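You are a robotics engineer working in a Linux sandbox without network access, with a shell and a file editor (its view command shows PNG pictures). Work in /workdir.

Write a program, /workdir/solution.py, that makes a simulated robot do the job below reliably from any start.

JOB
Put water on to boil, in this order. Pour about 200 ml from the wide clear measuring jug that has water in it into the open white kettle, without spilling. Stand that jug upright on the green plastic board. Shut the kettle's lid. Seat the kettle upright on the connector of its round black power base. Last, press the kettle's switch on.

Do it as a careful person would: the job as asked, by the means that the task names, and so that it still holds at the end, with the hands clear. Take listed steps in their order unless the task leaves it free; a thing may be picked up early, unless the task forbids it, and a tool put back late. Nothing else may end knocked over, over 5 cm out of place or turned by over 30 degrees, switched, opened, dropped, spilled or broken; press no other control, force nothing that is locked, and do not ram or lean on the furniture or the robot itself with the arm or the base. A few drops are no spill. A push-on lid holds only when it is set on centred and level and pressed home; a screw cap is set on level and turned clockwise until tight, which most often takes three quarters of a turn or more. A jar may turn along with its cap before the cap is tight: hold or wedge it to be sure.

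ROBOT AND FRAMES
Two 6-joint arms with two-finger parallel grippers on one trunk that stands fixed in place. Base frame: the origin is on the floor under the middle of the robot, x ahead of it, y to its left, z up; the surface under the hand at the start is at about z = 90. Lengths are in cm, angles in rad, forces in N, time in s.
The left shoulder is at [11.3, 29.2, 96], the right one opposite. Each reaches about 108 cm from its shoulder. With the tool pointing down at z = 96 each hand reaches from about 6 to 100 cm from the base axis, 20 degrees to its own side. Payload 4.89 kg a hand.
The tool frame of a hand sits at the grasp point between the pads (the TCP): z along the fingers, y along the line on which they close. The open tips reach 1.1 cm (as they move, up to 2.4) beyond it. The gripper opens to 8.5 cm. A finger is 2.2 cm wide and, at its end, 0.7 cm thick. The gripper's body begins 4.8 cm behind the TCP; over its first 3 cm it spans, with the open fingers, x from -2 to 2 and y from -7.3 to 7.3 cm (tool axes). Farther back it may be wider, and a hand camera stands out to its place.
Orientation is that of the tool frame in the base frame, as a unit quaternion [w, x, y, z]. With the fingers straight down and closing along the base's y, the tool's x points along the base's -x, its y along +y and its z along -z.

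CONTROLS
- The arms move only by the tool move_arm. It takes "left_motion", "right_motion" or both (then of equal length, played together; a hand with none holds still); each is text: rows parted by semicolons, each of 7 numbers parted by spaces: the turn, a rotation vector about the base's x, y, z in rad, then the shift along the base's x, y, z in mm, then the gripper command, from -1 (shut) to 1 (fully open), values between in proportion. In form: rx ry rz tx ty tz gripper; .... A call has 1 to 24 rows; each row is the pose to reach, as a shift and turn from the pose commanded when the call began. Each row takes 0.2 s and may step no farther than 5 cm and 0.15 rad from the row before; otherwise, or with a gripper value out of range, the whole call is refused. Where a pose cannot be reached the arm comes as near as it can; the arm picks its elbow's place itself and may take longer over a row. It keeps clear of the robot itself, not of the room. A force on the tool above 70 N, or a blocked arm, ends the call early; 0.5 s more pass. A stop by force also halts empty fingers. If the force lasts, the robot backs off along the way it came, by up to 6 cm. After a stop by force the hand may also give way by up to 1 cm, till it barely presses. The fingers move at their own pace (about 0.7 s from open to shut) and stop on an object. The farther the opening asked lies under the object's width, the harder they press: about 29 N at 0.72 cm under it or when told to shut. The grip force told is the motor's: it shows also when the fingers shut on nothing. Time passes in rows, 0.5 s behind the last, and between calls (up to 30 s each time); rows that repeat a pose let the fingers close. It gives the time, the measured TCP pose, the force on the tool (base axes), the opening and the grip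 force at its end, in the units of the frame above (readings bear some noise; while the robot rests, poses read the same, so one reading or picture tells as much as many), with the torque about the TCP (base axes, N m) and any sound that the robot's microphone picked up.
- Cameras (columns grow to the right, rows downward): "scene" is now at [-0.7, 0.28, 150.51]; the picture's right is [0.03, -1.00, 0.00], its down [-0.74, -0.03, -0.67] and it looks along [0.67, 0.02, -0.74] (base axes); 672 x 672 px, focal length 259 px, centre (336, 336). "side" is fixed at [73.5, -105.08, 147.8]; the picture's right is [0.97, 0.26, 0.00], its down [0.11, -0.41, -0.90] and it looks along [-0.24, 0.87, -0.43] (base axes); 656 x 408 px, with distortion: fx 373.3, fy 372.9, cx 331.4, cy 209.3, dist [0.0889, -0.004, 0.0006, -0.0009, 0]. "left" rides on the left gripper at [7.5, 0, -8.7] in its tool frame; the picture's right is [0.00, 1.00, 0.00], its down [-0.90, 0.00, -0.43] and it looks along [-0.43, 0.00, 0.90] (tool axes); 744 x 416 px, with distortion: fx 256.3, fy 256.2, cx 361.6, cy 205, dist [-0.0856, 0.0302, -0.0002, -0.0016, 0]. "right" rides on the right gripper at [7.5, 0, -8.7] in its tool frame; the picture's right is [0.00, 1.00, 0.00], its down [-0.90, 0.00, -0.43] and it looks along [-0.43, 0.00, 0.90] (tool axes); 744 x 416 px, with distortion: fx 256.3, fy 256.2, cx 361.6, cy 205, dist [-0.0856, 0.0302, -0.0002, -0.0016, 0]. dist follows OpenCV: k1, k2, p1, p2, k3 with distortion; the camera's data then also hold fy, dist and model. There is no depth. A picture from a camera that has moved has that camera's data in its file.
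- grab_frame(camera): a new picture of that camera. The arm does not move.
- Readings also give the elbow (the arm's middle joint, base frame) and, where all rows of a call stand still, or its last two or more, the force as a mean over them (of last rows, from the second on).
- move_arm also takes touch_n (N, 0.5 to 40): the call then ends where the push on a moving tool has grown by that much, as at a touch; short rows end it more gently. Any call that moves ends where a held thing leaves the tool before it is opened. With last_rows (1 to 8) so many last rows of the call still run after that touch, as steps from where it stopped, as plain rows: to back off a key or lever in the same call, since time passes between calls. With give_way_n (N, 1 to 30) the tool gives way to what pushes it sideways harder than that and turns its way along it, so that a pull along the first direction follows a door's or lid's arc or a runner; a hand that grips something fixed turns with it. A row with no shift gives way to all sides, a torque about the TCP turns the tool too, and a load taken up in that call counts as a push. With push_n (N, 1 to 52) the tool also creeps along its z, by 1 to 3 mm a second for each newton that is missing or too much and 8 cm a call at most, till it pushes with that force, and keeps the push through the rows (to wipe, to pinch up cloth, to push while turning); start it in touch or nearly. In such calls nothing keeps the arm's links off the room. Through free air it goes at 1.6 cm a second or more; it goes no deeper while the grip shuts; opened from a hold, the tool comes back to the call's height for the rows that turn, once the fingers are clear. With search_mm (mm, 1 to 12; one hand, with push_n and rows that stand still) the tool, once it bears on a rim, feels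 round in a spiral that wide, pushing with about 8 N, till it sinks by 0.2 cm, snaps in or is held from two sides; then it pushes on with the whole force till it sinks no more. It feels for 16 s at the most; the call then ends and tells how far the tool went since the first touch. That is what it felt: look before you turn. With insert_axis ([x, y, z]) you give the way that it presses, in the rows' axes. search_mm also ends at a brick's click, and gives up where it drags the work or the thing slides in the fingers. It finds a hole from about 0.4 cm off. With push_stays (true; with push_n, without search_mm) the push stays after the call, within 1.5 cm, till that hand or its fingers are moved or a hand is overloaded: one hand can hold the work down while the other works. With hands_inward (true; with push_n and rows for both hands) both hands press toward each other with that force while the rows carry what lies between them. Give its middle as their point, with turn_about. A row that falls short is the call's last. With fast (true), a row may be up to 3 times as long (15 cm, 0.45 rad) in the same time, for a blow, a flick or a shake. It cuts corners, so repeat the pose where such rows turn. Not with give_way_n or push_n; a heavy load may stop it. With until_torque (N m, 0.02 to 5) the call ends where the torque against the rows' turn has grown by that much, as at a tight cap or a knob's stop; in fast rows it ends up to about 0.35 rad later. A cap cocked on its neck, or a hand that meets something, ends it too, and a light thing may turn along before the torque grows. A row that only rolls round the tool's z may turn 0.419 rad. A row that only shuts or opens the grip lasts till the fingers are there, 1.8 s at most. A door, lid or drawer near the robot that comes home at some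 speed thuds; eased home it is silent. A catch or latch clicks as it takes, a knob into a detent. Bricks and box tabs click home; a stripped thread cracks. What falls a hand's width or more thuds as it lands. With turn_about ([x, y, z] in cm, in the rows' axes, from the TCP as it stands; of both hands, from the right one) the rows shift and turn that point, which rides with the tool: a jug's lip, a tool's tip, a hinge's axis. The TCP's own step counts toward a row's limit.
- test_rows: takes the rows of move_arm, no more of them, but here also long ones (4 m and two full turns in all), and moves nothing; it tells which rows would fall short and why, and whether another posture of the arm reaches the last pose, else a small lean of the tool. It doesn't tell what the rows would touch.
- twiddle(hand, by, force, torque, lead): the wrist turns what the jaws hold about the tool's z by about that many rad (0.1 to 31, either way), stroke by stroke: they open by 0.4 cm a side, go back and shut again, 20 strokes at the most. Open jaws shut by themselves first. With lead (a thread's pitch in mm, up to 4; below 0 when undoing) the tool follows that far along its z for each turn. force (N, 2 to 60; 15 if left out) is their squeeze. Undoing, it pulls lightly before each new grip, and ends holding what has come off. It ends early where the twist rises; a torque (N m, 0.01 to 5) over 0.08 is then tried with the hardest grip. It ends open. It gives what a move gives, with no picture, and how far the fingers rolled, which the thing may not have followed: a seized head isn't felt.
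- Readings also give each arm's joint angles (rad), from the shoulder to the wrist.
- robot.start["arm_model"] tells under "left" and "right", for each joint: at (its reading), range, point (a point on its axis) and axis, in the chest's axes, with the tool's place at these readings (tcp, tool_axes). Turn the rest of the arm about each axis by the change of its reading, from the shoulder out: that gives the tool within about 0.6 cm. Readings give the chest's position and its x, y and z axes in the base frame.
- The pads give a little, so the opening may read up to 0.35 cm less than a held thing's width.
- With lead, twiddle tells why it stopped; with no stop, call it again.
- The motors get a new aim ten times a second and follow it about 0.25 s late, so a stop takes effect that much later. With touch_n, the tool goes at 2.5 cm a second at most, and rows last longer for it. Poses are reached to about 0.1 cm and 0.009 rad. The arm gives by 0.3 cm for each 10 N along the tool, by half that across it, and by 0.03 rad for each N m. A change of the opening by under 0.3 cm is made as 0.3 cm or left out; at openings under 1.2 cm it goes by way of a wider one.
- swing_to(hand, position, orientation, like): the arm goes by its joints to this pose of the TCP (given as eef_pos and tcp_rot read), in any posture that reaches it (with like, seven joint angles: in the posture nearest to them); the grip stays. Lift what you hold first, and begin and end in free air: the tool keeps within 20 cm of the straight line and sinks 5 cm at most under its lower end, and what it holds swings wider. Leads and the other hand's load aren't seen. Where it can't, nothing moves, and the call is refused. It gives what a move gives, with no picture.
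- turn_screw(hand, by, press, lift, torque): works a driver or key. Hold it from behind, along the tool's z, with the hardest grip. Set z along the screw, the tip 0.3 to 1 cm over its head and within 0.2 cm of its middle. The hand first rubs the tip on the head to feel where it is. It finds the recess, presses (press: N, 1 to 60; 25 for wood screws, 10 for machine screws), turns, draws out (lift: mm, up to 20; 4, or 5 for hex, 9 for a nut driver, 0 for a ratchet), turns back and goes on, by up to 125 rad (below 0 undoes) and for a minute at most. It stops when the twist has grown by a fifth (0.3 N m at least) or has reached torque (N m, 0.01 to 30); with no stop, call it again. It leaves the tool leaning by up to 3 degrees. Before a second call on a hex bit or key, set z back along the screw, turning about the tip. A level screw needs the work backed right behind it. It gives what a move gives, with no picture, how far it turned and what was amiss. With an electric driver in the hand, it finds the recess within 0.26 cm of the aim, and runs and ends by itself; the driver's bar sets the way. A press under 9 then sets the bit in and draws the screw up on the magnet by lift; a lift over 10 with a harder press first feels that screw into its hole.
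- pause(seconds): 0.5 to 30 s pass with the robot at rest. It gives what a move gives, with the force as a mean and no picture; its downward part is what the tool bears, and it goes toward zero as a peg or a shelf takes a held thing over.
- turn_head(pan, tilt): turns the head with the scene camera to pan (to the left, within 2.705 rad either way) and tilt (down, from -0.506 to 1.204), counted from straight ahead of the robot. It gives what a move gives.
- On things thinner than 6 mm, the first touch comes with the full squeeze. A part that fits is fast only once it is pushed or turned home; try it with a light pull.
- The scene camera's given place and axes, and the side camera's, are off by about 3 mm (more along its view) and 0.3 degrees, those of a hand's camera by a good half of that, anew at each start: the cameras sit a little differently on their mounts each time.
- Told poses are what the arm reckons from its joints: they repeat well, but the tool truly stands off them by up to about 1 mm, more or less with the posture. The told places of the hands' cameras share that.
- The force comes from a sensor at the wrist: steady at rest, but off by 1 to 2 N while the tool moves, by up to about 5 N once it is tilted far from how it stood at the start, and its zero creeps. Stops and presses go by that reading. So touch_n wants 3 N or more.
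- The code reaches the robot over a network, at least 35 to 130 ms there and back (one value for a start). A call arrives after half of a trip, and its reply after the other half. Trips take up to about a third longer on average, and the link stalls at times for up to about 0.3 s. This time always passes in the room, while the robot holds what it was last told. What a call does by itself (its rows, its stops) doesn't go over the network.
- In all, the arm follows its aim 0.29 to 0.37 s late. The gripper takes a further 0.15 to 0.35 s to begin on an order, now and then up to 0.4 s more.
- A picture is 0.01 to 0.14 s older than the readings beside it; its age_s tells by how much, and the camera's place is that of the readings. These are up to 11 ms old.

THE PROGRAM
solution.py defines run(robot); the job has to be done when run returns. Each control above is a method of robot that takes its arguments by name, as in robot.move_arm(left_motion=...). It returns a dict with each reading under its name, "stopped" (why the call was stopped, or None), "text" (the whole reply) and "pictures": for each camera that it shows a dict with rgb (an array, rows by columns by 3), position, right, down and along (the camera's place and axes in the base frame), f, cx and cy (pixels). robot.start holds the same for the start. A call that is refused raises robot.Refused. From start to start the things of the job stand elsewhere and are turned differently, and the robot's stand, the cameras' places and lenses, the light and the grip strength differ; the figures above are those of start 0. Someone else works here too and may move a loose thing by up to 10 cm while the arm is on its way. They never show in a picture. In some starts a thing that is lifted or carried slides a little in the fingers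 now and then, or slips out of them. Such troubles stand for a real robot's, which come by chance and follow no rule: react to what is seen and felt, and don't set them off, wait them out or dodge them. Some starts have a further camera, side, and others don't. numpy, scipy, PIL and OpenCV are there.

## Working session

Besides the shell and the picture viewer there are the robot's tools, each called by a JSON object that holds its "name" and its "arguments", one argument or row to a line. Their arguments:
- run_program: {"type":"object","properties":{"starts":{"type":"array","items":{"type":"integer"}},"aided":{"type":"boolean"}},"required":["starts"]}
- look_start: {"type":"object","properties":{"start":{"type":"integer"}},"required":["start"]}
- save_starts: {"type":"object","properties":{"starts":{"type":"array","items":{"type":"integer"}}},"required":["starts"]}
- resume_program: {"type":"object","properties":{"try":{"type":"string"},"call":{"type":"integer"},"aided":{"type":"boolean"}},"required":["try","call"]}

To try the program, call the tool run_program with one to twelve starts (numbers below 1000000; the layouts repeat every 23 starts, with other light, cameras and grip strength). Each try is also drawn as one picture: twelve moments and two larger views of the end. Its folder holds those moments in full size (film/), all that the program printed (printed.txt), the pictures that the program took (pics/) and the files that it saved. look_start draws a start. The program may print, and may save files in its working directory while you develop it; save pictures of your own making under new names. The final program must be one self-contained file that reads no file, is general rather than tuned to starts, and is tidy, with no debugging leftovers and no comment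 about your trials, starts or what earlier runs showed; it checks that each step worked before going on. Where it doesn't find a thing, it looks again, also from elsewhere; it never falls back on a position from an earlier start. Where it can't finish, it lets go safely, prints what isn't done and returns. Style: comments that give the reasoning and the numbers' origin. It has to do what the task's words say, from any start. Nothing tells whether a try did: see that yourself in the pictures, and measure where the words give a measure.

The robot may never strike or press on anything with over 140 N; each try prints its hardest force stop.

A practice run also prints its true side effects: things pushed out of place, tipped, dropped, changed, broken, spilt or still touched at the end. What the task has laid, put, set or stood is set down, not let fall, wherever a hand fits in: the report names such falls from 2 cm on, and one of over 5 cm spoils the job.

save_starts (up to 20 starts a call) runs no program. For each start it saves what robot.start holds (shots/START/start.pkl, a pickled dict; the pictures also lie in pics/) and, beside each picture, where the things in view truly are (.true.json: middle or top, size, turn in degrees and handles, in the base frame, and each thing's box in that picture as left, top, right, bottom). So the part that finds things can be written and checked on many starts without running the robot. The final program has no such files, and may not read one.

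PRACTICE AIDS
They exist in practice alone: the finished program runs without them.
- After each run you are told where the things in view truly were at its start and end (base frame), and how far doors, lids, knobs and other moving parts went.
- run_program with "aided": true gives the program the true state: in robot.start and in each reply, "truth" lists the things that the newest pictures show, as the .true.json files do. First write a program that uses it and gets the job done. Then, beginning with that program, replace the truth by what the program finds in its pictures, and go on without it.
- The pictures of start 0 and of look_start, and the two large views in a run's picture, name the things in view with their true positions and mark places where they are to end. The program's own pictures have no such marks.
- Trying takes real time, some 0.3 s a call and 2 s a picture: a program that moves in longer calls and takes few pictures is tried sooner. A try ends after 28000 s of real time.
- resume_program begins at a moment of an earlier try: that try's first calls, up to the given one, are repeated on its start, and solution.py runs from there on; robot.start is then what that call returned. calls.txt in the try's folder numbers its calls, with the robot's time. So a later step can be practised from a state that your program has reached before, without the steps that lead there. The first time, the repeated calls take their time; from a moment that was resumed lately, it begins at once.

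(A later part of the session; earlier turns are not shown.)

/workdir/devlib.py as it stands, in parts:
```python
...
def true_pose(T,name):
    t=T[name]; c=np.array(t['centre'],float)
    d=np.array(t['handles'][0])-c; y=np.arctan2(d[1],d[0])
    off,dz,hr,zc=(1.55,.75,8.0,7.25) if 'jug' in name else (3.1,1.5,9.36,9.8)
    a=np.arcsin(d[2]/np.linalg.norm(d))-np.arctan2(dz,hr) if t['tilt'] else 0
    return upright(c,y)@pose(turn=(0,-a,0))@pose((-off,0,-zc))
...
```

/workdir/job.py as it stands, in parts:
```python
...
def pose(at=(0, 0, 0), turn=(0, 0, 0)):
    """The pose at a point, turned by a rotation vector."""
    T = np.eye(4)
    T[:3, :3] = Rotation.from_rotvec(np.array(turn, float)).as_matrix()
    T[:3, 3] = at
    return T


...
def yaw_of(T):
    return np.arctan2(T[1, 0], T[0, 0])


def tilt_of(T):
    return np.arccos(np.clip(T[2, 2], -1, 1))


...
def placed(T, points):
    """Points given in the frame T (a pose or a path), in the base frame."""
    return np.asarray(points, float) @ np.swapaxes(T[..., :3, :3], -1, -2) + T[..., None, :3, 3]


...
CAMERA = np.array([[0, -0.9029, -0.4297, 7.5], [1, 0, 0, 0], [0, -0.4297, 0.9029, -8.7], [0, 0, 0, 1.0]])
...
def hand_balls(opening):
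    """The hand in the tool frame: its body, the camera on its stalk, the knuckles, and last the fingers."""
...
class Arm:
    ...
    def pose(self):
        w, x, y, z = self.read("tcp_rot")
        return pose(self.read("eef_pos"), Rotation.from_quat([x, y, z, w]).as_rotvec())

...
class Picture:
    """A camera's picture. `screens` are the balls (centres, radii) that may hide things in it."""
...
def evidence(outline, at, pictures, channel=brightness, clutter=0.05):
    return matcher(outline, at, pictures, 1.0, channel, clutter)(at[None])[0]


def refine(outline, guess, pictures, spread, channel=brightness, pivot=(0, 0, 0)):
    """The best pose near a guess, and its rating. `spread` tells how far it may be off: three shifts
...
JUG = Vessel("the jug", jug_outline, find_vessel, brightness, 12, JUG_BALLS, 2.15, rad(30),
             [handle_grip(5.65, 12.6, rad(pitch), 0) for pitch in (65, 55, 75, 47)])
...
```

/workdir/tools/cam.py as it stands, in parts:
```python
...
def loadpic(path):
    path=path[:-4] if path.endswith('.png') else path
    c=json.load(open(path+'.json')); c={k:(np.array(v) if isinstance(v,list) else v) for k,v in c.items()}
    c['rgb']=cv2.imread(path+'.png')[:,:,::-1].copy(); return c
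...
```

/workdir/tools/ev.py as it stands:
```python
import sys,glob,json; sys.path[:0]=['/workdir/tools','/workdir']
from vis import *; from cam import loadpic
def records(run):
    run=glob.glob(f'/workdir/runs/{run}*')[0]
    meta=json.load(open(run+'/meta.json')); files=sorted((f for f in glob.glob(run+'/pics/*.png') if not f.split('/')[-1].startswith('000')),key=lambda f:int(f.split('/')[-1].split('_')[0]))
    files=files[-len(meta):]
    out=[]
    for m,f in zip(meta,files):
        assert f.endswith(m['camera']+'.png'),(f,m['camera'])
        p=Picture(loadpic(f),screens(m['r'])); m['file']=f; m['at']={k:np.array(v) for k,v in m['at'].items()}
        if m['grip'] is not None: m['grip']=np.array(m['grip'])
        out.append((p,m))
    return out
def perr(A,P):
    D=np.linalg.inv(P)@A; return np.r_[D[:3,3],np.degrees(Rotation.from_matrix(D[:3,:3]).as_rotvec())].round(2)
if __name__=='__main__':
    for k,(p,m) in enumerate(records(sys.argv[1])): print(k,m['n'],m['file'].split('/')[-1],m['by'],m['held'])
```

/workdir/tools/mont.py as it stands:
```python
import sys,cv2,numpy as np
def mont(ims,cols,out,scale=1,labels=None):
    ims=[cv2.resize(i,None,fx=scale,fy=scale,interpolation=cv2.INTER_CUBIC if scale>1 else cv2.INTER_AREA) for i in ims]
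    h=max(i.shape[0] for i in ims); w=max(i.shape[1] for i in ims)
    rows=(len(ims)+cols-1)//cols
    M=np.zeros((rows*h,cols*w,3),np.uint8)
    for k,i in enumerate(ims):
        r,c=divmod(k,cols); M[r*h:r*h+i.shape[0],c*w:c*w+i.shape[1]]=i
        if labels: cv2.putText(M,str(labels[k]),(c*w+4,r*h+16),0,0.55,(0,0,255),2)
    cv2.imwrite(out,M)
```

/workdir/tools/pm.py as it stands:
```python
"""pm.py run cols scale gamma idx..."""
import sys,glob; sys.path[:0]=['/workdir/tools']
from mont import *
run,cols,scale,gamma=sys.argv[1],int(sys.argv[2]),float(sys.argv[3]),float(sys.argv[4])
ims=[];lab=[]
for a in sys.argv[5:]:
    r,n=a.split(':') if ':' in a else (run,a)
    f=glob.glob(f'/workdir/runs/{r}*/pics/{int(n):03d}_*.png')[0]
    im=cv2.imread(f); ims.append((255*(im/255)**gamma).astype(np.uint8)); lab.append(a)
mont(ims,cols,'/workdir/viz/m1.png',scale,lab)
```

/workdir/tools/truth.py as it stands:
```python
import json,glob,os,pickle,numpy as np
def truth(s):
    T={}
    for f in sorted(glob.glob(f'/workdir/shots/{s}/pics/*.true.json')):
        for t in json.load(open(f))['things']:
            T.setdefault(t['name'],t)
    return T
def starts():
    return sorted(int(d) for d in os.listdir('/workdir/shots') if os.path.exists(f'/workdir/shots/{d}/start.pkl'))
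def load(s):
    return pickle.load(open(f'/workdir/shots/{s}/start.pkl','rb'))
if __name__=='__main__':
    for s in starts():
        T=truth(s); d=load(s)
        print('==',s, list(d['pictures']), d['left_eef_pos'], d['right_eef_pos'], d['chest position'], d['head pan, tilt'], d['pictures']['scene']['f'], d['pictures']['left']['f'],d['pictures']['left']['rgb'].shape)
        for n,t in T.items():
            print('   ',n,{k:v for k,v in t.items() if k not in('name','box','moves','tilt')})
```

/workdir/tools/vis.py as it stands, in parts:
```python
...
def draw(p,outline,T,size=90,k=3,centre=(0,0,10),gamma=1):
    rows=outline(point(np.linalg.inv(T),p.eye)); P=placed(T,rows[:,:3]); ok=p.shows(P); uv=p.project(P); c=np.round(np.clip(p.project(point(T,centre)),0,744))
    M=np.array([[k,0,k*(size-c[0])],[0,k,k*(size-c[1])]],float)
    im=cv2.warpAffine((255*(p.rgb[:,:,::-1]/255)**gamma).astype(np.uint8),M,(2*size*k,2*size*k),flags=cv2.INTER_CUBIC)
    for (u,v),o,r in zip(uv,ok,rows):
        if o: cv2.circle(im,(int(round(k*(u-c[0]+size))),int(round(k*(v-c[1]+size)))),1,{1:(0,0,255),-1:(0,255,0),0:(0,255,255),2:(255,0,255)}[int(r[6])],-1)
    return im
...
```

View /workdir/runs/031_start2320/film.png

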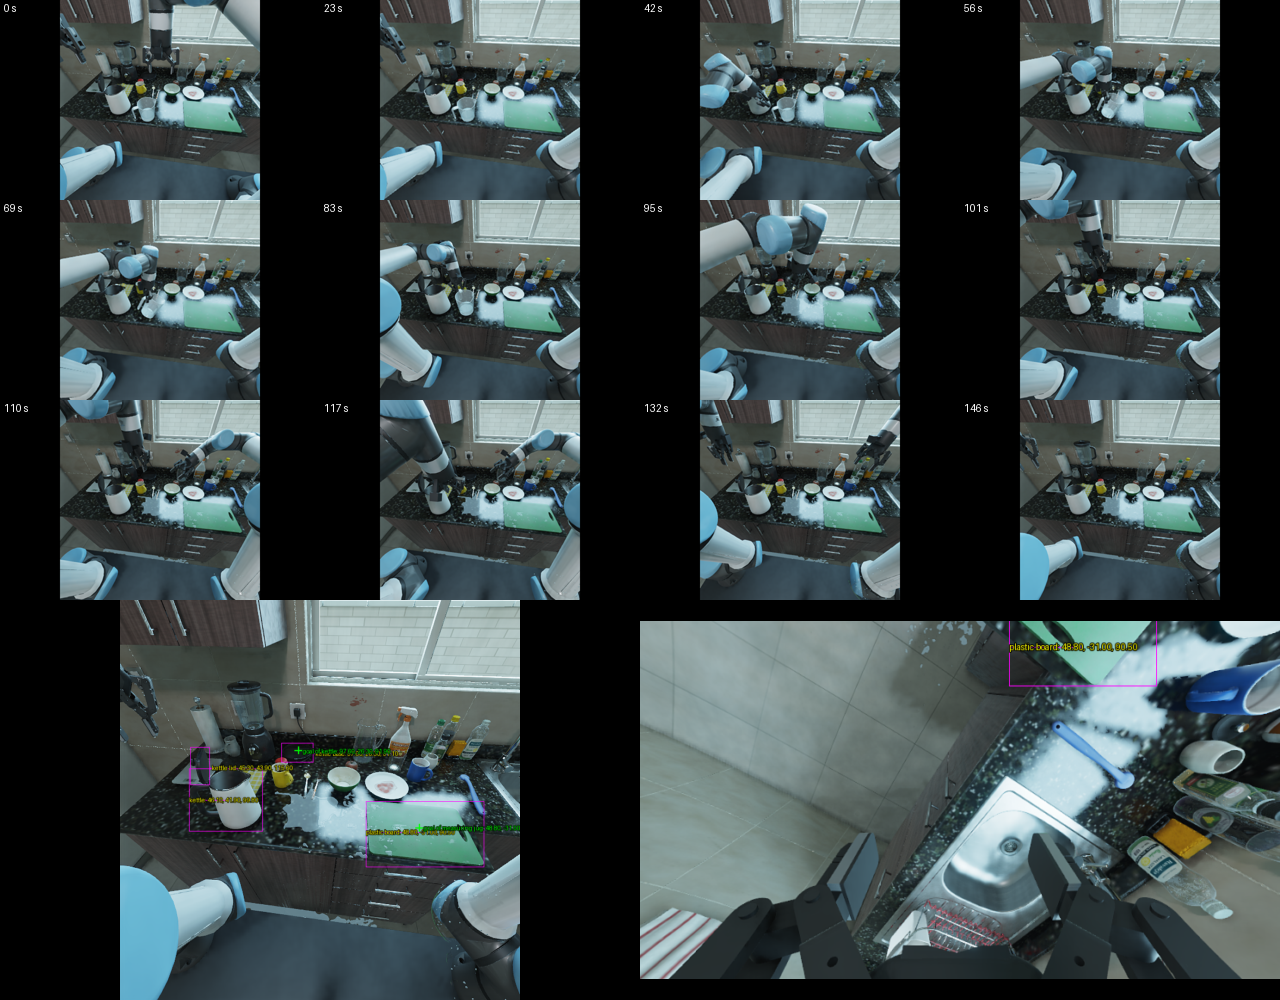

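```bash
cd /workdir; cat runs/031_start2320/calls.txt | head -45 | tr '\n' ';'; echo; ls runs/031_start2320/pics/*.png | xargs -n1 basename | tr '\n' ' '; echo; cat /tmp/r1.txt /tmp/r2.txt | grep -c .; grep -E "Not done|Traceback|Error" /tmp/r1.txt /tmp/r2.txt | cut -c1-300; cat tools/mockjob.py; cat tools/mock.py
```

```text
1 18.1 s move_arm;2 23.1 s move_arm;3 26.9 s move_arm;4 26.9 s grab_frame;5 27.0 s grab_frame;6 32.0 s move_arm;7 36.1 s move_arm;8 40.2 s move_arm;9 40.2 s grab_frame;10 42.5 s move_arm;11 47.3 s move_arm;12 47.4 s grab_frame;13 49.5 s move_arm;14 51.6 s move_arm;15 51.6 s grab_frame;16 56.4 s move_arm;17 58.9 s pause;18 59.0 s grab_frame;19 61.6 s move_arm;20 64.1 s pause;21 64.2 s grab_frame;22 66.5 s move_arm;23 69.0 s pause;24 69.1 s grab_frame;25 73.3 s move_arm;26 77.3 s move_arm;27 77.3 s grab_frame;28 77.8 s grab_frame;29 82.7 s move_arm;30 82.8 s grab_frame;31 83.2 s grab_frame;32 88.1 s move_arm;33 89.5 s move_arm;34 92.0 s move_arm;35 95.3 s move_arm;36 95.3 s grab_frame;37 95.4 s grab_frame;38 100.7 s move_arm;39 100.7 s grab_frame;40 100.8 s grab_frame;41 106.2 s move_arm;42 109.8 s move_arm;43 109.9 s grab_frame;44 110.0 s grab_frame;45 116.8 s move_arm;
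000_left.png 000_right.png 000_scene.png 000_side.png 006_left.png 007_scene.png 012_left.png 016_left.png 020_left.png 024_left.png 028_left.png 032_left.png 036_left.png 037_scene.png 039_left.png 040_scene.png 047_left.png 048_scene.png 051_left.png 052_scene.png 056_right.png 057_scene.png 060_left.png 061_scene.png 063_left.png 064_scene.png 066_right.png 067_scene.png 069_left.png 070_scene.png 
70
/tmp/r1.txt:132 [55.  5.] 40 [58. 42.] 14 ('take jug left 65^; to 46,25 y238 n33 z107 x46 hi4 lowtip0; to 50,-39 y135 n31 z107 x46 hi4 lowtip0; poke left 9; Not done, since the arms have no way for the kettle: seating the kettle, pressing the switch.', 99, 42, 242.9) 13
/tmp/r2.txt:138 [50.  4.] 33 [53. 49.] 54 ('take jug left 65^; to 44,29 y245 n31 z107 x44 hi4 lowtip0; to 47,-38 y135 n33 z107 x44 hi4 lowtip0; poke left 2; Not done, since the arms have no way for the kettle: seating the kettle, pressing the switch.', 98, 42, 232.2) 69
/tmp/r2.txt:155 [46. -2.] 81 [45. 24.] -104 ('Not done, since the arms have no way for the jug: pouring the water, standing the jug on the board, shutting the lid, seating the kettle, pressing the switch.', 5, 2, 19.1) 0
"""Runs the whole logic on a kinematic stand-in with perfect sight."""
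import sys,traceback,time; sys.path[:0]=['/workdir/tools','/workdir']
import job as J
from devlib import *
import truth as TR
def layout(s):
    T=TR.truth(s); b=T['plastic board']
    return true_pose(T,'measuring jug'),true_pose(T,'kettle'),np.r_[T['kettle base']['centre'][:2],90],upright((*b['centre'][:2],91.1),rad(b['yaw'])),true_corner(s)
def rnd(d):
    sh=np.r_[d.choice([-5,0,0,5],2),0]
    while 1:
        j=np.array([d.uniform(39,53),d.uniform(-14,18),90]); k=np.array([d.uniform(42,54),d.uniform(14,54),90])
        if np.linalg.norm(j-k)>22: break
    return upright(j+sh,d.uniform(-np.pi,np.pi)),upright(k+sh,d.uniform(-np.pi,np.pi)),sh+[d.uniform(92,99),d.uniform(4,21),90],upright(sh+(d.uniform(44,49),d.uniform(-41,-34),91.1),rad(d.uniform(-100,-80))),sh+(110,84.2,90)
def callers(): return [f.name for f in traceback.extract_stack()]
class Mock:
    class Refused(Exception): pass
    def __init__(s,start):
        s.start=TR.load(start); s.r={k:v for k,v in s.start.items() if k!='pictures'}; s.n=0; s.pics=0
        s.P={h:forward(h,np.delete(s.r[h+'_joint angles'],2)[None])[0][0] for h in('left','right')}; s.minx=99
    def reply(s,dt):
        s.n+=1; s.r=dict(s.r); s.r.update(time=round(s.r['time']+dt,1),pictures={},stopped=None,text=''); return s.r
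    def move_arm(s,left_motion=None,right_motion=None,**kw):
        h='left' if left_motion else 'right'; C=callers()
        rows=np.array([[float(x) for x in r.split()] for r in (left_motion or right_motion).split(';')]); assert len(rows)<=24
        P0=s.P[h]; path=[P0]
        for r in rows:
            T=pose(P0[:3,3]+r[3:6]/10,r[:3]); T[:3,:3]=T[:3,:3]@P0[:3,:3]; path.append(T)
        path=np.array(path); d,a=gap(path[:-1],path[1:]); assert d.max()<=5 and a.max()<=.15,(d.max(),a.max())
        stop=kw.get('touch_n') and 'lower' in C[-7:]
        if stop: path[-1]=shifted(path[-1],(path[0][2,3]-1.2-path[-1][2,3])*UP)
        q=inverse(h,path[-1])
        if q is None: print('MOCK: unreachable',path[-1][:3,3],C[-7:-3]); q=np.delete(s.r[h+'_joint angles'],2)[None]
        r=s.reply(.2*len(rows)+.5); s.P[h]=path[-1]; x,y,z,w=Rotation.from_matrix(path[-1][:3,:3]).as_quat()
        width=(rows[-1,6]+1)*4.25
        if width<1 and ('take' in C or s.job.held): width=2.2
        r.update({h+'_eef_pos':list(path[-1][:3,3]),h+'_tcp_rot':[w,x,y,z],h+'_joint angles':list(np.insert(q[0],2,0)),h+'_gripper_width':width})
        if stop: r['stopped']='touch'
        return r
    def grab_frame(s,camera):
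        r=s.reply(2); s.pics+=1; r['pictures']={camera:s.start['pictures'][camera]}; return r
    def pause(s,seconds):
        r=s.reply(seconds)
        if callers()[-4] in('shut_lid','press_switch'): r['text']='heard: click'
        return r
J.refine=lambda o,g,*a,**k:(g,.5)
J.evidence=lambda *a,**k:0
J.find_held=lambda o,e,*a:(e,.5)
class MJob(Job):
    def spot(s,thing,pictures,anywhere=False): return s.at.get(thing,s.true[thing])
    def take(s,v,arm,g): s.log.append(f'take {v.name[4:]} {arm.hand} {np.degrees(np.arcsin(-g[2,2])):.0f}{"^v"[int(g[2,0]<0)]}'); super().take(v,arm,g)
    def carry(s,route,onto=None): s.log.append(f'to {route[-1,0,3]:.0f},{route[-1,1,3]:.0f} y{np.degrees(yaw_of(route[-1]))%360:.0f} n{len(route)} z{route[:,2,3].max():.0f} x{route[:,0,3].min():.0f} hi{(route[:,2,2]<.99).sum()} lowtip{((route[:,2,2]<.97)&(route[:,2,3]<98)).sum()}'); super().carry(route,onto)
    def plan_poke(s,*a):
        r=super().plan_poke(*a)
        if r and 'begin_poke' in callers(): s.log.append(f'poke {r[1].hand} {r[0]:.0f}')
        return r
    def look_from(s,arm,*a):
        r=super().look_from(arm,*a)
        if not r: s.log.append('noview '+arm.hand+' '+callers()[-3])
        return r
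    def survey(s):
        for t in (KETTLE,JUG,BOARD): s.at[t]=s.true[t]
        s.park(s.right)
def test(start,l):
    m=Mock(start); j=m.job=MJob(m); j.log=[]
    j.true={JUG:l[0],KETTLE:l[1],BASE:pose(l[2]),BOARD:l[3]}; j.corner=l[4]
    J.shore_ratings=lambda jug,p:.3*np.exp(-((VOLUMES-(j.water or 260))/8)**2)
    J.Job=lambda r:j; J.print=lambda t:j.log.append(t) if not t.startswith(('Poured','The kettle is on')) else None
    J.TRIES=3; J.run(m); return '; '.join(j.log)[:900],m.n,m.pics,m.r['time']
if __name__=='__main__':
    a=sys.argv[1:]
    L=[(i,0,rnd(np.random.default_rng(i))) for i in range(int(a[1]),int(a[2]))] if a[:1]==['r'] else [(s,s,layout(s)) for s in (list(map(int,a)) or [s for s in TR.starts() if s<23 or s==28])]
    for n,s,l in L:
        t=time.time()
        try: o=test(s,l)
        except Exception: o=traceback.format_exc()
        print(n,np.round(l[0][:2,3]),round(np.degrees(yaw_of(l[0]))),np.round(l[1][:2,3]),round(np.degrees(yaw_of(l[1]))),o,round(time.time()-t),flush=True)
"""Kinematic stand-in for the robot: only checks that plans exist and rows are legal."""
import sys,copy; sys.path[:0]=['/workdir','/workdir/tools']
from job import *
import truth as TR
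class Mock:
    class Refused(Exception): pass
    def __init__(s,start):
        s.start=TR.load(start); s.T=TR.truth(start); s.start['truth']=list(s.T.values()); s.r={k:v for k,v in s.start.items() if k!='pictures'}; s.n=0
        s.P={h:forward(h,np.delete(s.r[h+'_joint angles'],2)[None])[0][0] for h in('left','right')}
    def reply(s,dt):
        s.n+=1; s.r=dict(s.r); s.r['time']=round(s.r['time']+dt,1); s.r['pictures']={}; return s.r
    def move_arm(s,left_motion=None,right_motion=None,**kw):
        h='left' if left_motion else 'right'
        rows=np.array([[float(x) for x in r.split()] for r in (left_motion or right_motion).split(';')]); assert len(rows)<=24
        P0=s.P[h]; path=[P0]
        for r in rows:
            T=pose(P0[:3,3]+r[3:6]/10,r[:3]); T[:3,:3]=T[:3,:3]@P0[:3,:3]; path.append(T)
        path=np.array(path); d,a=gap(path[:-1],path[1:]); assert d.max()<=5 and a.max()<=.15,(d.max(),a.max())
        q=inverse(h,path[-1]); 
        if q is None: print('MOCK: unreachable',path[-1][:3,3]); q=np.delete(s.r[h+'_joint angles'],2)[None]
        r=s.reply(.2*len(rows)+.5); s.P[h]=path[-1]; x,y,z,w=Rotation.from_matrix(path[-1][:3,:3]).as_quat()
        r[h+'_eef_pos']=list(path[-1][:3,3]); r[h+'_tcp_rot']=[w,x,y,z]; r[h+'_joint angles']=list(np.insert(q[0],2,0)); r[h+'_gripper_width']=(rows[-1,6]+1)*4.25
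        return r
    def grab_frame(s,camera):
        r=s.reply(.1); r['pictures']={camera:s.start['pictures'][camera]}; return r
    def pause(s,seconds): return s.reply(seconds)
    def turn_head(s,pan,tilt): return s.reply(1)
if __name__=='__main__':
    import runpy
    m=Mock(int(sys.argv[1])); runpy.run_path('/workdir/solution.py')['run'](m); print('mock calls',m.n,'time',m.r['time'])
```

```bash
cd /workdir; cat > /tmp/s.py <<'EOF'
import sys,glob; sys.path[:0]=['/workdir/tools','/workdir']
from cam import loadpic
from job import *
run=sys.argv[1]
for f in sorted(glob.glob(f'/workdir/runs/{run}/pics/*_left.png')):
    d=loadpic(f); C=pose(d['position']); C[:3,:3]=np.array([d['right'],d['down'],d['along']]).T
    T=C@np.linalg.inv(CAMERA); J=T@np.linalg.inv(JUG.grips[0])
    print(f.split('/')[-1],T[:3,3].round(1),'jug',J[:3,3].round(1),round(np.degrees(yaw_of(J))),round(np.degrees(tilt_of(J))))
EOF
python /tmp/s.py 031_start2320; python tools/pm.py 031_start2320 3 0.85 0.7 16 28 32 36 37 39 40 47 48
```

```text
000_left.png [ 29.9  36.9 137.3] jug [ 28.3  36.9 122.7] 0 25
006_left.png [ 41.9  24.  122.3] jug [ 41.8  20.9 108. ] -90 43
012_left.png [ 36.2  25.3 110.8] jug [40.1 18.8 98.2] 121 0
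016_left.png [ 38.2  21.8 102.7] jug [42.1 15.3 90.1] 121 0
020_left.png [ 38.2  21.9 105.7] jug [42.1 15.5 93. ] 121 0
024_left.png [ 42.1  15.6 108.5] jug [42.3 15.4 93.7] 122 30
028_left.png [ 42.8  14.  108.9] jug [42.1 15.3 94.2] 122 37
032_left.png [ 42.5  14.8 108.7] jug [42.1 15.5 94. ] 122 34
036_left.png [ 43.5  23.2 106.9] jug [42.5 15.7 94.3] 83 0
039_left.png [ 49.2  20.8 108.5] jug [43.2 16.2 95.9] 38 0
047_left.png [ 39.6   8.9 122.3] jug [ 41.1  11.5 107.9] 60 43
051_left.png [ 44.   16.2 130. ] jug [ 46.8  14.5 115.6] 149 18
060_left.png [ 29.7  16.2 126.2] jug [ 33.9  16.2 112.1] 0 48
063_left.png [ 40.5  26.7 126.1] jug [ 42.6  23.  112.1] -60 48
069_left.png [ 47.5  47.2 130. ] jug [ 47.5  50.5 115.6] -90 18
```

View /workdir/viz/m1.png

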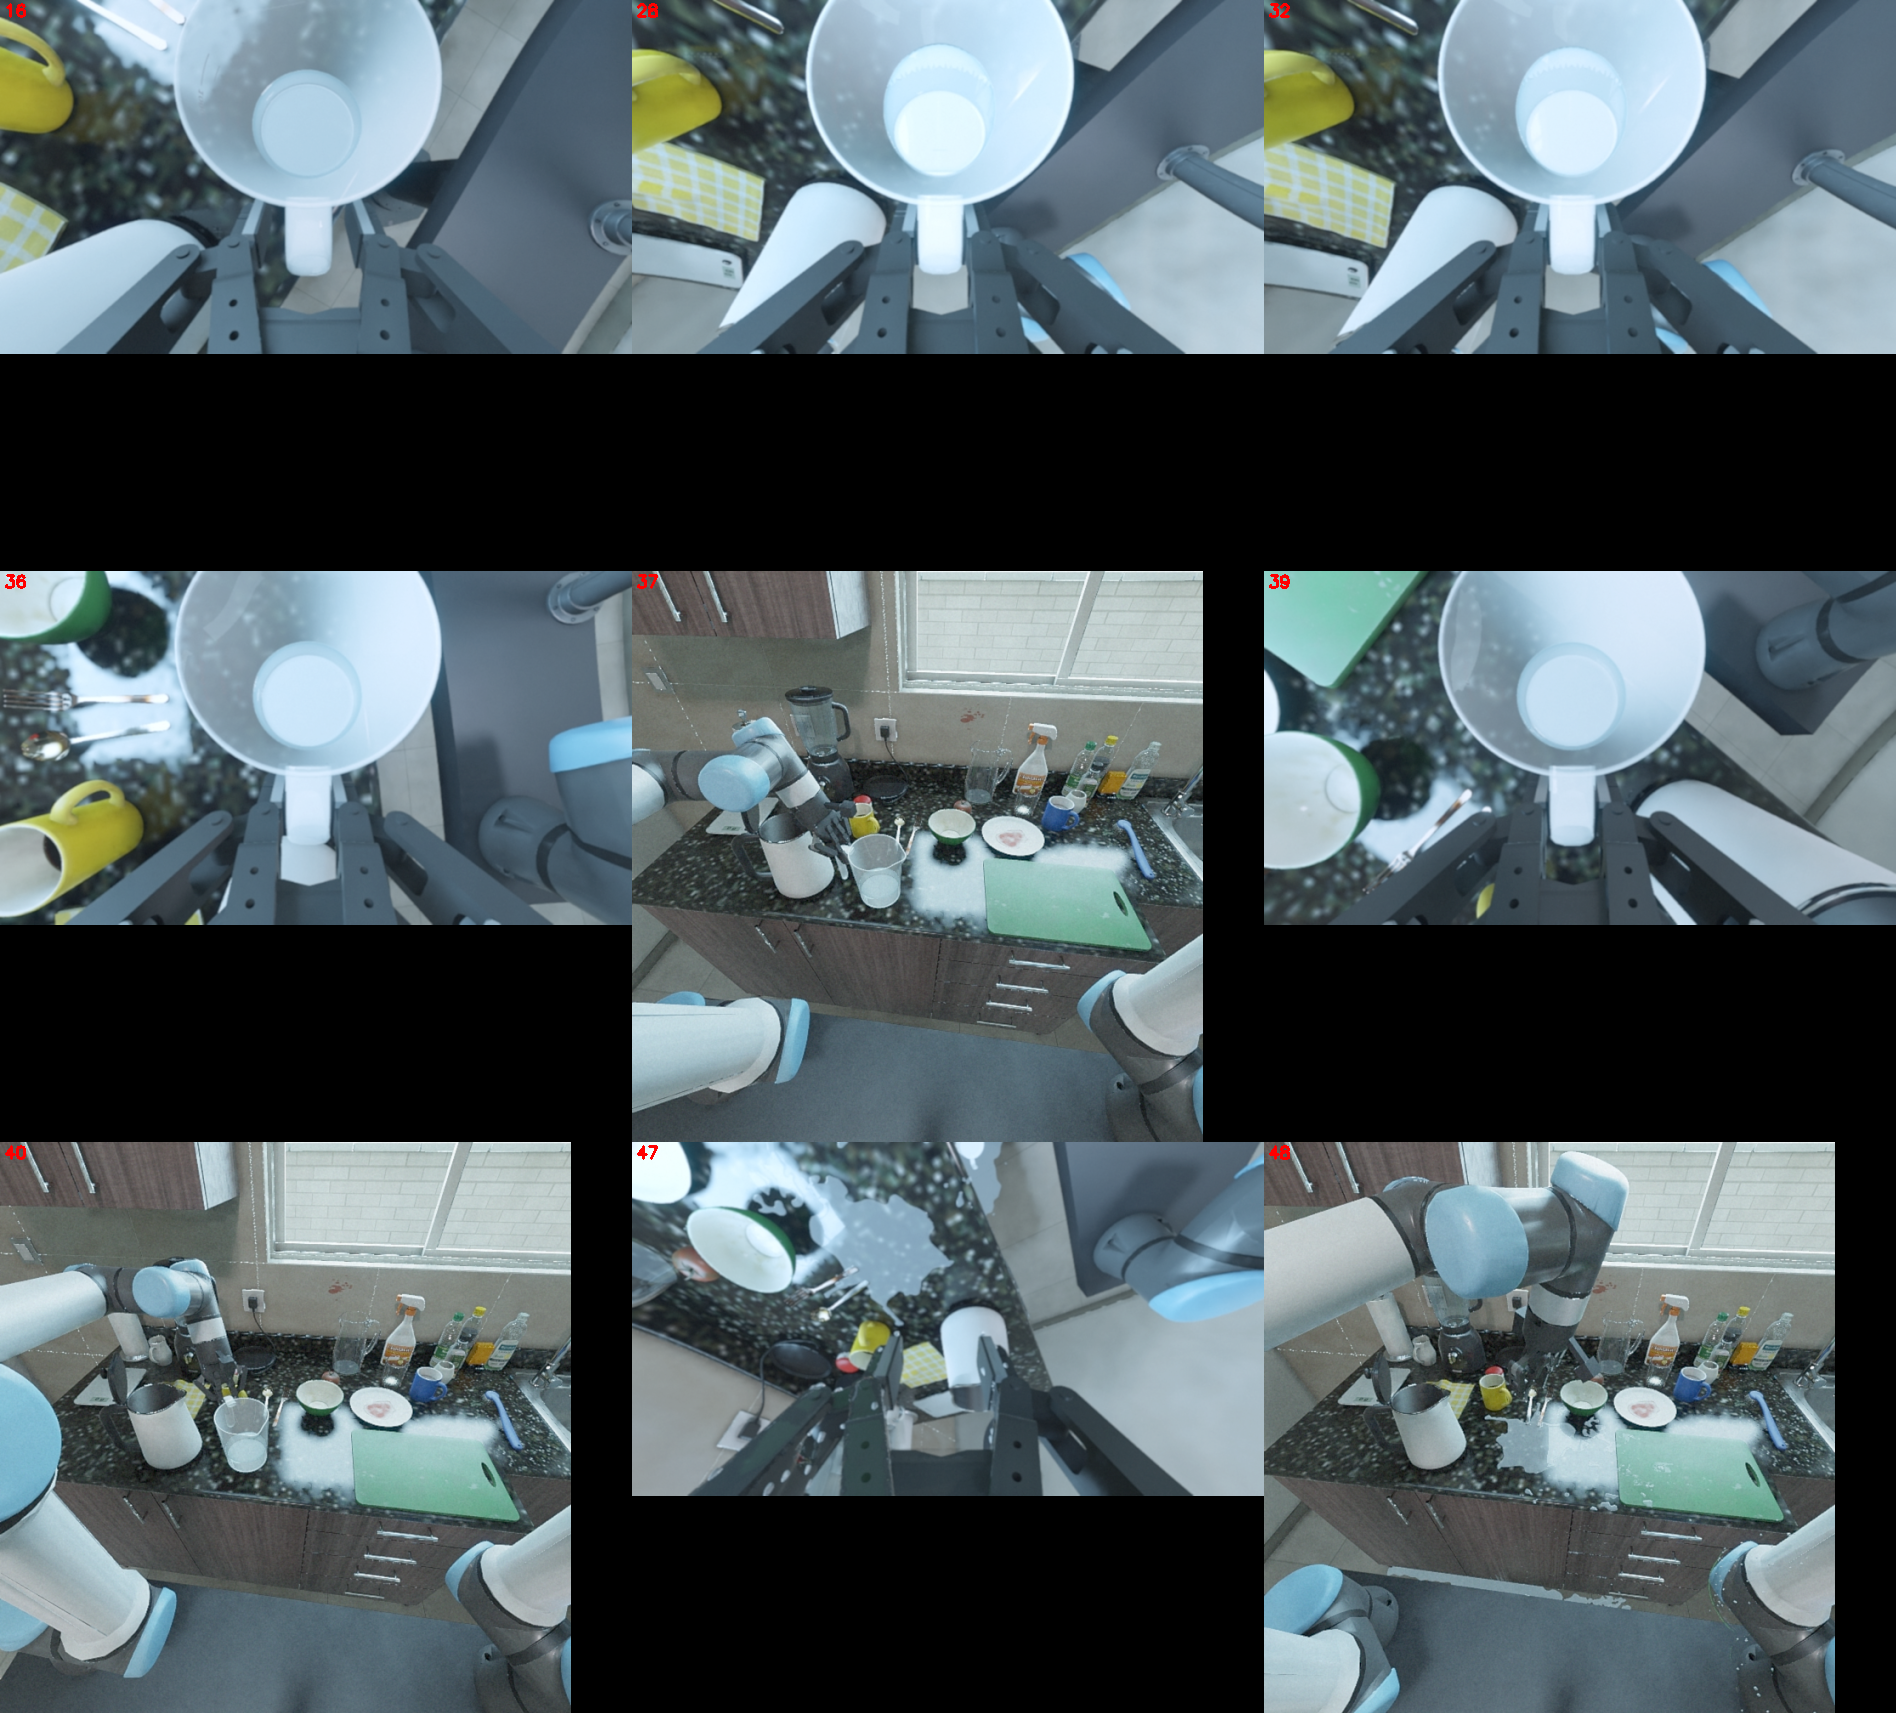

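```bash
cd /workdir; cat tools/takecheck.py; cat > /tmp/s2.py <<'EOF'
import sys,glob; sys.path[:0]=['/workdir/tools','/workdir']
from cam import loadpic
from job import *
run=sys.argv[1]; a,b=int(sys.argv[2]),int(sys.argv[3])
for f in sorted(glob.glob(f'/workdir/runs/{run}/pics/*.png')):
    n=int(f.split('/')[-1][:3])
    if not a<=n<=b: continue
    if 'scene' in f or 'side' in f: print(f.split('/')[-1]); continue
    d=loadpic(f); C=pose(d['position']); C[:3,:3]=np.array([d['right'],d['down'],d['along']]).T
    T=C@np.linalg.inv(CAMERA)
    print(f.split('/')[-1],T[:3,3].round(1),'pitch',round(np.degrees(np.arcsin(-T[2,2]))),'yaw',round(np.degrees(np.arctan2(T[1,2],T[0,2]))),'camup',T[2,0].round(2))
EOF
python /tmp/s2.py 031_start2314 90 260; sed -n 90,185p runs/031_start2314/calls.txt | tr '\n' ';'
```

```text
from ev import *
import truth as TR
def tool_of(p):
    C=pose(p.eye); C[:3,:3]=p.axes.T; T=C@np.linalg.inv(CAMERA); T[:3,:3]=Rotation.from_matrix(T[:3,:3]).as_matrix(); return T
K=true_pose(TR.truth(19),'kettle'); d=load(0)
for a,b in ((120,123),(133,136)):
    P=[]
    for n in (a,b):
        D=loadpic(glob.glob(f'/workdir/runs/030_start2319/pics/{n}_*.png')[0]); p=Picture(D,(np.zeros((0,3)),np.zeros(0))); T=tool_of(p)
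        hb=hand_balls(4.5); p.screens=(placed(T,hb[:,:3]),hb[:,3]); P.append(p)
    at=refine(kettle_outline,K,P[:1],(.4,.4,0,0,0,.04))
    seen=refine(kettle_outline,at[0],P[1:],(.2,.2,0,0,0,.02))
    print(a,perr(at[0],K),round(at[1],2),b,perr(seen[0],K),round(seen[1],2),(np.linalg.inv(K)@T)[:3,3], (np.linalg.inv(seen[0])@T)[:3,3])
R=[]
for run in sorted(glob.glob('/workdir/runs/02[67]*')):
    rec=records(run.split('/')[-1])
    for k,(p,m) in enumerate(rec[1:],1):
        if m['by'][-1]=='take' and rec[k-1][1]['by'][-1]=='take':
            v=JUG if m['lid'] else KETTLE; s,r=refine(v.outline,m['at'][v.name],[p],(.2,.2,0,0,0,.02)); R.append((v.name[4:7],round(r,2),round(gap(s,m['at'][v.name])[0],2)))
print(sorted(R))
090_left.png [ 40.7  22.4 125.4] pitch 72 yaw 0 camup -0.31
091_scene.png
094_left.png [ 58.4  22.3 125.7] pitch 80 yaw 178 camup 0.17
100_left.png [ 50.1  22.7 124.2] pitch 80 yaw 178 camup 0.17
104_left.png [ 84.4  11.2 116.2] pitch 67 yaw 1 camup -0.39
107_left.png [ 95.   16.1 110.8] pitch 63 yaw 10 camup -0.45
110_left.png [ 53.1  15.3 125.4] pitch 72 yaw 120 camup -0.31
111_scene.png
114_left.png [ 59.5  21.9 114.9] pitch 73 yaw 175 camup 0.29
118_left.png [ 56.7  23.  107. ] pitch 73 yaw -179 camup 0.29
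123_left.png [ 44.6  15.4 125.4] pitch 72 yaw 60 camup -0.31
124_scene.png
127_left.png [ 59.2  23.6 114.8] pitch 73 yaw -174 camup 0.3
131_left.png [ 56.7  22.4 107.1] pitch 73 yaw 179 camup 0.29
136_left.png [ 44.6  15.3 125.5] pitch 72 yaw 61 camup -0.31
137_scene.png
140_left.png [ 59.2  22.9 114.9] pitch 73 yaw -179 camup 0.29
144_left.png [ 56.6  22.6 107.1] pitch 73 yaw 179 camup 0.29
148_left.png [ 44.4  15.4 125.5] pitch 72 yaw 61 camup -0.31
149_scene.png
152_left.png [ 59.1  22.9 114.9] pitch 73 yaw -178 camup 0.29
156_left.png [ 56.5  22.6 107.1] pitch 73 yaw 179 camup 0.29
160_left.png [ 44.4  15.3 125.4] pitch 72 yaw 61 camup -0.31
161_scene.png
164_left.png [ 59.   23.7 114.9] pitch 73 yaw -174 camup 0.29
167_left.png [ 56.5  22.5 107. ] pitch 73 yaw 179 camup 0.29
172_left.png [ 44.5  15.2 125.4] pitch 72 yaw 60 camup -0.31
173_scene.png
176_left.png [ 58.9  23.7 114.9] pitch 73 yaw -174 camup 0.3
179_left.png [ 56.5  22.4 107.1] pitch 73 yaw 179 camup 0.29
184_left.png [ 44.4  15.2 125.5] pitch 72 yaw 61 camup -0.31
185_scene.png
188_left.png [ 59.   23.7 115. ] pitch 73 yaw -174 camup 0.29
191_left.png [ 56.5  22.4 106.9] pitch 73 yaw 178 camup 0.29
194_left.png [ 56.5  22.4 110. ] pitch 73 yaw 178 camup 0.29
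197_left.png [ 57.1  20.4 110. ] pitch 73 yaw 164 camup 0.29
199_left.png [ 57.5  18.5 110.2] pitch 73 yaw 146 camup 0.29
204_left.png [ 59.6  17.2 115.8] pitch 73 yaw 147 camup 0.29
206_left.png [ 50.5  31.3 125.4] pitch 72 yaw -90 camup -0.31
207_scene.png
211_left.png [ 60.9  16.8 114.3] pitch 63 yaw 148 camup -0.46
214_left.png [ 57.6  18.6 106.3] pitch 63 yaw 148 camup -0.45
218_left.png [ 57.7  18.6 109.3] pitch 64 yaw 148 camup -0.45
220_left.png [ 59.9  14.3 118.3] pitch 63 yaw 118 camup -0.46
222_left.png [ 71.6  10.  118.4] pitch 63 yaw 80 camup -0.45
224_left.png [ 84.   12.2 118.3] pitch 64 yaw 43 camup -0.44
226_left.png [ 95.   16.2 111.4] pitch 63 yaw 10 camup -0.45
232_left.png [ 91.   15.5 115.9] pitch 63 yaw 11 camup -0.46
235_left.png [ 94.8  27.2 100.8] pitch 60 yaw -11 camup -0.35
90 213.2 s grab_frame;91 217.4 s move_arm;92 222.2 s move_arm;93 222.4 s grab_frame;94 225.0 s move_arm;95 229.6 s move_arm;96 229.7 s grab_frame;97 230.9 s move_arm;98 233.4 s move_arm;99 242.1 s move_arm;100 242.2 s grab_frame;101 242.3 s grab_frame;102 247.5 s move_arm;103 250.7 s move_arm;104 250.9 s grab_frame;105 253.5 s move_arm;106 258.2 s move_arm;107 258.3 s grab_frame;108 259.5 s move_arm;109 262.1 s move_arm;110 272.0 s move_arm;111 272.2 s grab_frame;112 272.3 s grab_frame;113 278.0 s move_arm;114 281.3 s move_arm;115 281.4 s grab_frame;116 284.1 s move_arm;117 288.7 s move_arm;118 288.8 s grab_frame;119 290.0 s move_arm;120 292.5 s move_arm;121 302.2 s move_arm;122 302.3 s grab_frame;123 302.5 s grab_frame;124 308.3 s move_arm;125 311.5 s move_arm;126 311.6 s grab_frame;127 314.5 s move_arm;128 319.3 s move_arm;129 319.4 s grab_frame;130 320.6 s move_arm;131 323.3 s move_arm;132 333.0 s move_arm;133 333.1 s grab_frame;134 333.3 s grab_frame;135 338.6 s move_arm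;136 341.7 s move_arm;137 341.8 s grab_frame;138 344.4 s move_arm;139 349.0 s move_arm;140 349.1 s grab_frame;141 350.3 s move_arm;142 352.8 s move_arm;143 361.6 s move_arm;144 361.8 s grab_frame;145 361.9 s grab_frame;146 367.6 s move_arm;147 370.6 s move_arm;148 370.8 s grab_frame;149 373.5 s move_arm;150 378.1 s move_arm;151 378.2 s grab_frame;152 379.4 s move_arm;153 382.0 s move_arm;154 391.4 s move_arm;155 391.5 s grab_frame;156 391.7 s grab_frame;157 396.9 s move_arm;158 400.0 s move_arm;159 400.1 s grab_frame;160 402.7 s move_arm;161 407.4 s move_arm;162 407.6 s grab_frame;163 409.4 s move_arm;164 411.6 s move_arm;165 411.7 s grab_frame;166 414.6 s move_arm;167 414.8 s grab_frame;168 417.3 s move_arm;169 417.4 s grab_frame;170 419.9 s move_arm;171 423.8 s move_arm;172 425.4 s move_arm;173 428.0 s move_arm;174 428.1 s grab_frame;175 432.7 s move_arm;176 432.8 s grab_frame;177 432.9 s grab_frame;178 437.1 s move_arm;179 441.8 s move_arm;180 446.4 s move_arm;181 446.5 s grab_frame;182 449.1 s move_arm;183 454.1 s move_arm;184 454.2 s grab_frame;185 456.6 s move_arm;
```

```bash
cd /workdir; cat tools/vis.py | head -70; cat tools/truth.py; grep -n "def true_pose" -A14 devlib.py; grep -n "def true_corner" -A8 devlib.py
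```

```text
import sys,time; sys.path[:0]=['/workdir/tools','/workdir']
from truth import *; from devlib import *; from mont import *
from functools import partial
def screens(d):
    c=[];r=[]
    for h in ('left','right'):
        a,b=arm_balls(h,np.delete(d[h+'_joint angles'],2)[None],d[h+'_gripper_width']); c.append(a[0]); r.append(b)
    return np.vstack(c),np.concatenate(r)
def pics(s,names=('scene','left','right')):
    d=load(s); return [Picture(d['pictures'][n],screens(d)) for n in names]
def draw(p,outline,T,size=90,k=3,centre=(0,0,10),gamma=1):
    rows=outline(point(np.linalg.inv(T),p.eye)); P=placed(T,rows[:,:3]); ok=p.shows(P); uv=p.project(P); c=np.round(np.clip(p.project(point(T,centre)),0,744))
    M=np.array([[k,0,k*(size-c[0])],[0,k,k*(size-c[1])]],float)
    im=cv2.warpAffine((255*(p.rgb[:,:,::-1]/255)**gamma).astype(np.uint8),M,(2*size*k,2*size*k),flags=cv2.INTER_CUBIC)
    for (u,v),o,r in zip(uv,ok,rows):
        if o: cv2.circle(im,(int(round(k*(u-c[0]+size))),int(round(k*(v-c[1]+size)))),1,{1:(0,0,255),-1:(0,255,0),0:(0,255,255),2:(255,0,255)}[int(r[6])],-1)
    return im
def err(T,P): return np.round(np.r_[T[:2,3]-P[:2,3],np.degrees(wrap(yaw_of(T)-yaw_of(P)))],2)
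if __name__=='__main__':
    names=sys.argv[1].split(','); ims=[];lab=[]
    for s in (list(map(int,sys.argv[2:])) or starts()):
        P=pics(s,names); T=truth(s); o=[]; t=time.time()
        for n,ol in (('measuring jug',jug_outline),('kettle',partial(kettle_outline,lid_angle=LID_OPEN))):
            F,r=find_vessel(ol,(32,-28),(64,68),90,P); o+=[err(F,true_pose(T,n)),round(r,2)]
            ims.append(draw(P[-1 if n!='kettle' or len(P)<3 else 1],ol,F,80,2)); lab.append(s)
        print(s,*o,round(time.time()-t,1),flush=True)
    mont(ims[:20],4,'/workdir/viz/m1.png',1,lab)
import json,glob,os,pickle,numpy as np
def truth(s):
    T={}
    for f in sorted(glob.glob(f'/workdir/shots/{s}/pics/*.true.json')):
        for t in json.load(open(f))['things']:
            T.setdefault(t['name'],t)
    return T
def starts():
    return sorted(int(d) for d in os.listdir('/workdir/shots') if os.path.exists(f'/workdir/shots/{d}/start.pkl'))
def load(s):
    return pickle.load(open(f'/workdir/shots/{s}/start.pkl','rb'))
if __name__=='__main__':
    for s in starts():
        T=truth(s); d=load(s)
        print('==',s, list(d['pictures']), d['left_eef_pos'], d['right_eef_pos'], d['chest position'], d['head pan, tilt'], d['pictures']['scene']['f'], d['pictures']['left']['f'],d['pictures']['left']['rgb'].shape)
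        for n,t in T.items():
            print('   ',n,{k:v for k,v in t.items() if k not in('name','box','moves','tilt')})
4:def true_pose(T,name):
5-    t=T[name]; c=np.array(t['centre'],float)
6-    d=np.array(t['handles'][0])-c; y=np.arctan2(d[1],d[0])
7-    off,dz,hr,zc=(1.55,.75,8.0,7.25) if 'jug' in name else (3.1,1.5,9.36,9.8)
8-    a=np.arcsin(d[2]/np.linalg.norm(d))-np.arctan2(dz,hr) if t['tilt'] else 0
9-    return upright(c,y)@pose(turn=(0,-a,0))@pose((-off,0,-zc))
10-class DevLink:
11-    def __init__(s,robot):
12-        s.robot=robot; s.reply=robot.start; s.T={}; s.note(robot.start)
13-    def note(s,r):
14-        for t in r.get('truth') or []: s.T[t['name']]=t
15-    def call(s,name,**kw):
16-        r=getattr(s.robot,name)(**kw); s.note(r)
17-        if 'left_eef_pos' in r: s.reply=r
18-        if r['stopped']: print('   stopped:',r['stopped'])
31:def true_corner(s): return np.array([110,84.2,90.])+(*SHIFT[s%23],0)
```

```bash
cd /workdir; cat > tools/take2.py <<'EOF'
from ev import *
import truth as TR
def tool_of(p):
    C=pose(p.eye); C[:3,:3]=p.axes.T; T=C@np.linalg.inv(CAMERA); T[:3,:3]=Rotation.from_matrix(T[:3,:3]).as_matrix(); return T
def pic(run,n,opening=4.5):
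    f=glob.glob(f'/workdir/runs/{run}*/pics/{n:03d}_*.png')[0]
    p=Picture(loadpic(f),(np.zeros((0,3)),np.zeros(0)))
    if 'scene' not in f:
        T=tool_of(p); hb=hand_balls(opening); p.screens=(placed(T,hb[:,:3]),hb[:,3])
    return p
if __name__=='__main__':
    K=true_pose(TR.truth(14),'kettle'); print(K[:3,3],np.degrees(yaw_of(K)))
    ims=[];lab=[]
    for n in (110,114,118,123,127,131):
        p=pic('031_start2314',n)
        at,r=refine(kettle_outline,K,[p],(.4,.4,0,0,0,.04))
        print(n,perr(at,K),round(r,2),evidence(kettle_outline,at,[p]),evidence(kettle_outline,K,[p]))
        ims.append(draw(p,kettle_outline,at,160,2,centre=(0,0,19),gamma=.6)); lab.append(n)
    mont(ims,3,'/workdir/viz/m1.png',1,lab)
EOF
OMP_NUM_THREADS=1 python tools/take2.py
```

```text
[49.31 22.76 90.  ] -4.864514437760531
110 [ 0.17 -0.05  0.    0.    0.   -0.24] 0.31 40.15311370285808 32.556531914765856
114 [-0.29 -0.1   0.    0.    0.   -3.97] 0.27 21.72333435190443 10.316873713392326
118 [-0.33 -0.08  0.    0.    0.   -0.41] 0.2 8.61571261936492 5.320755501711268
123 [-0.14 -0.26  0.    0.    0.    0.02] 0.37 48.560798771729054 27.746303087277827
127 [-0.35 -0.08  0.    0.    0.    2.77] 0.27 21.75979000973315 11.154286708290552
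131 [-0.25 -0.15  0.    0.    0.    0.16] 0.23 9.614743292526464 2.7367220089711366
```

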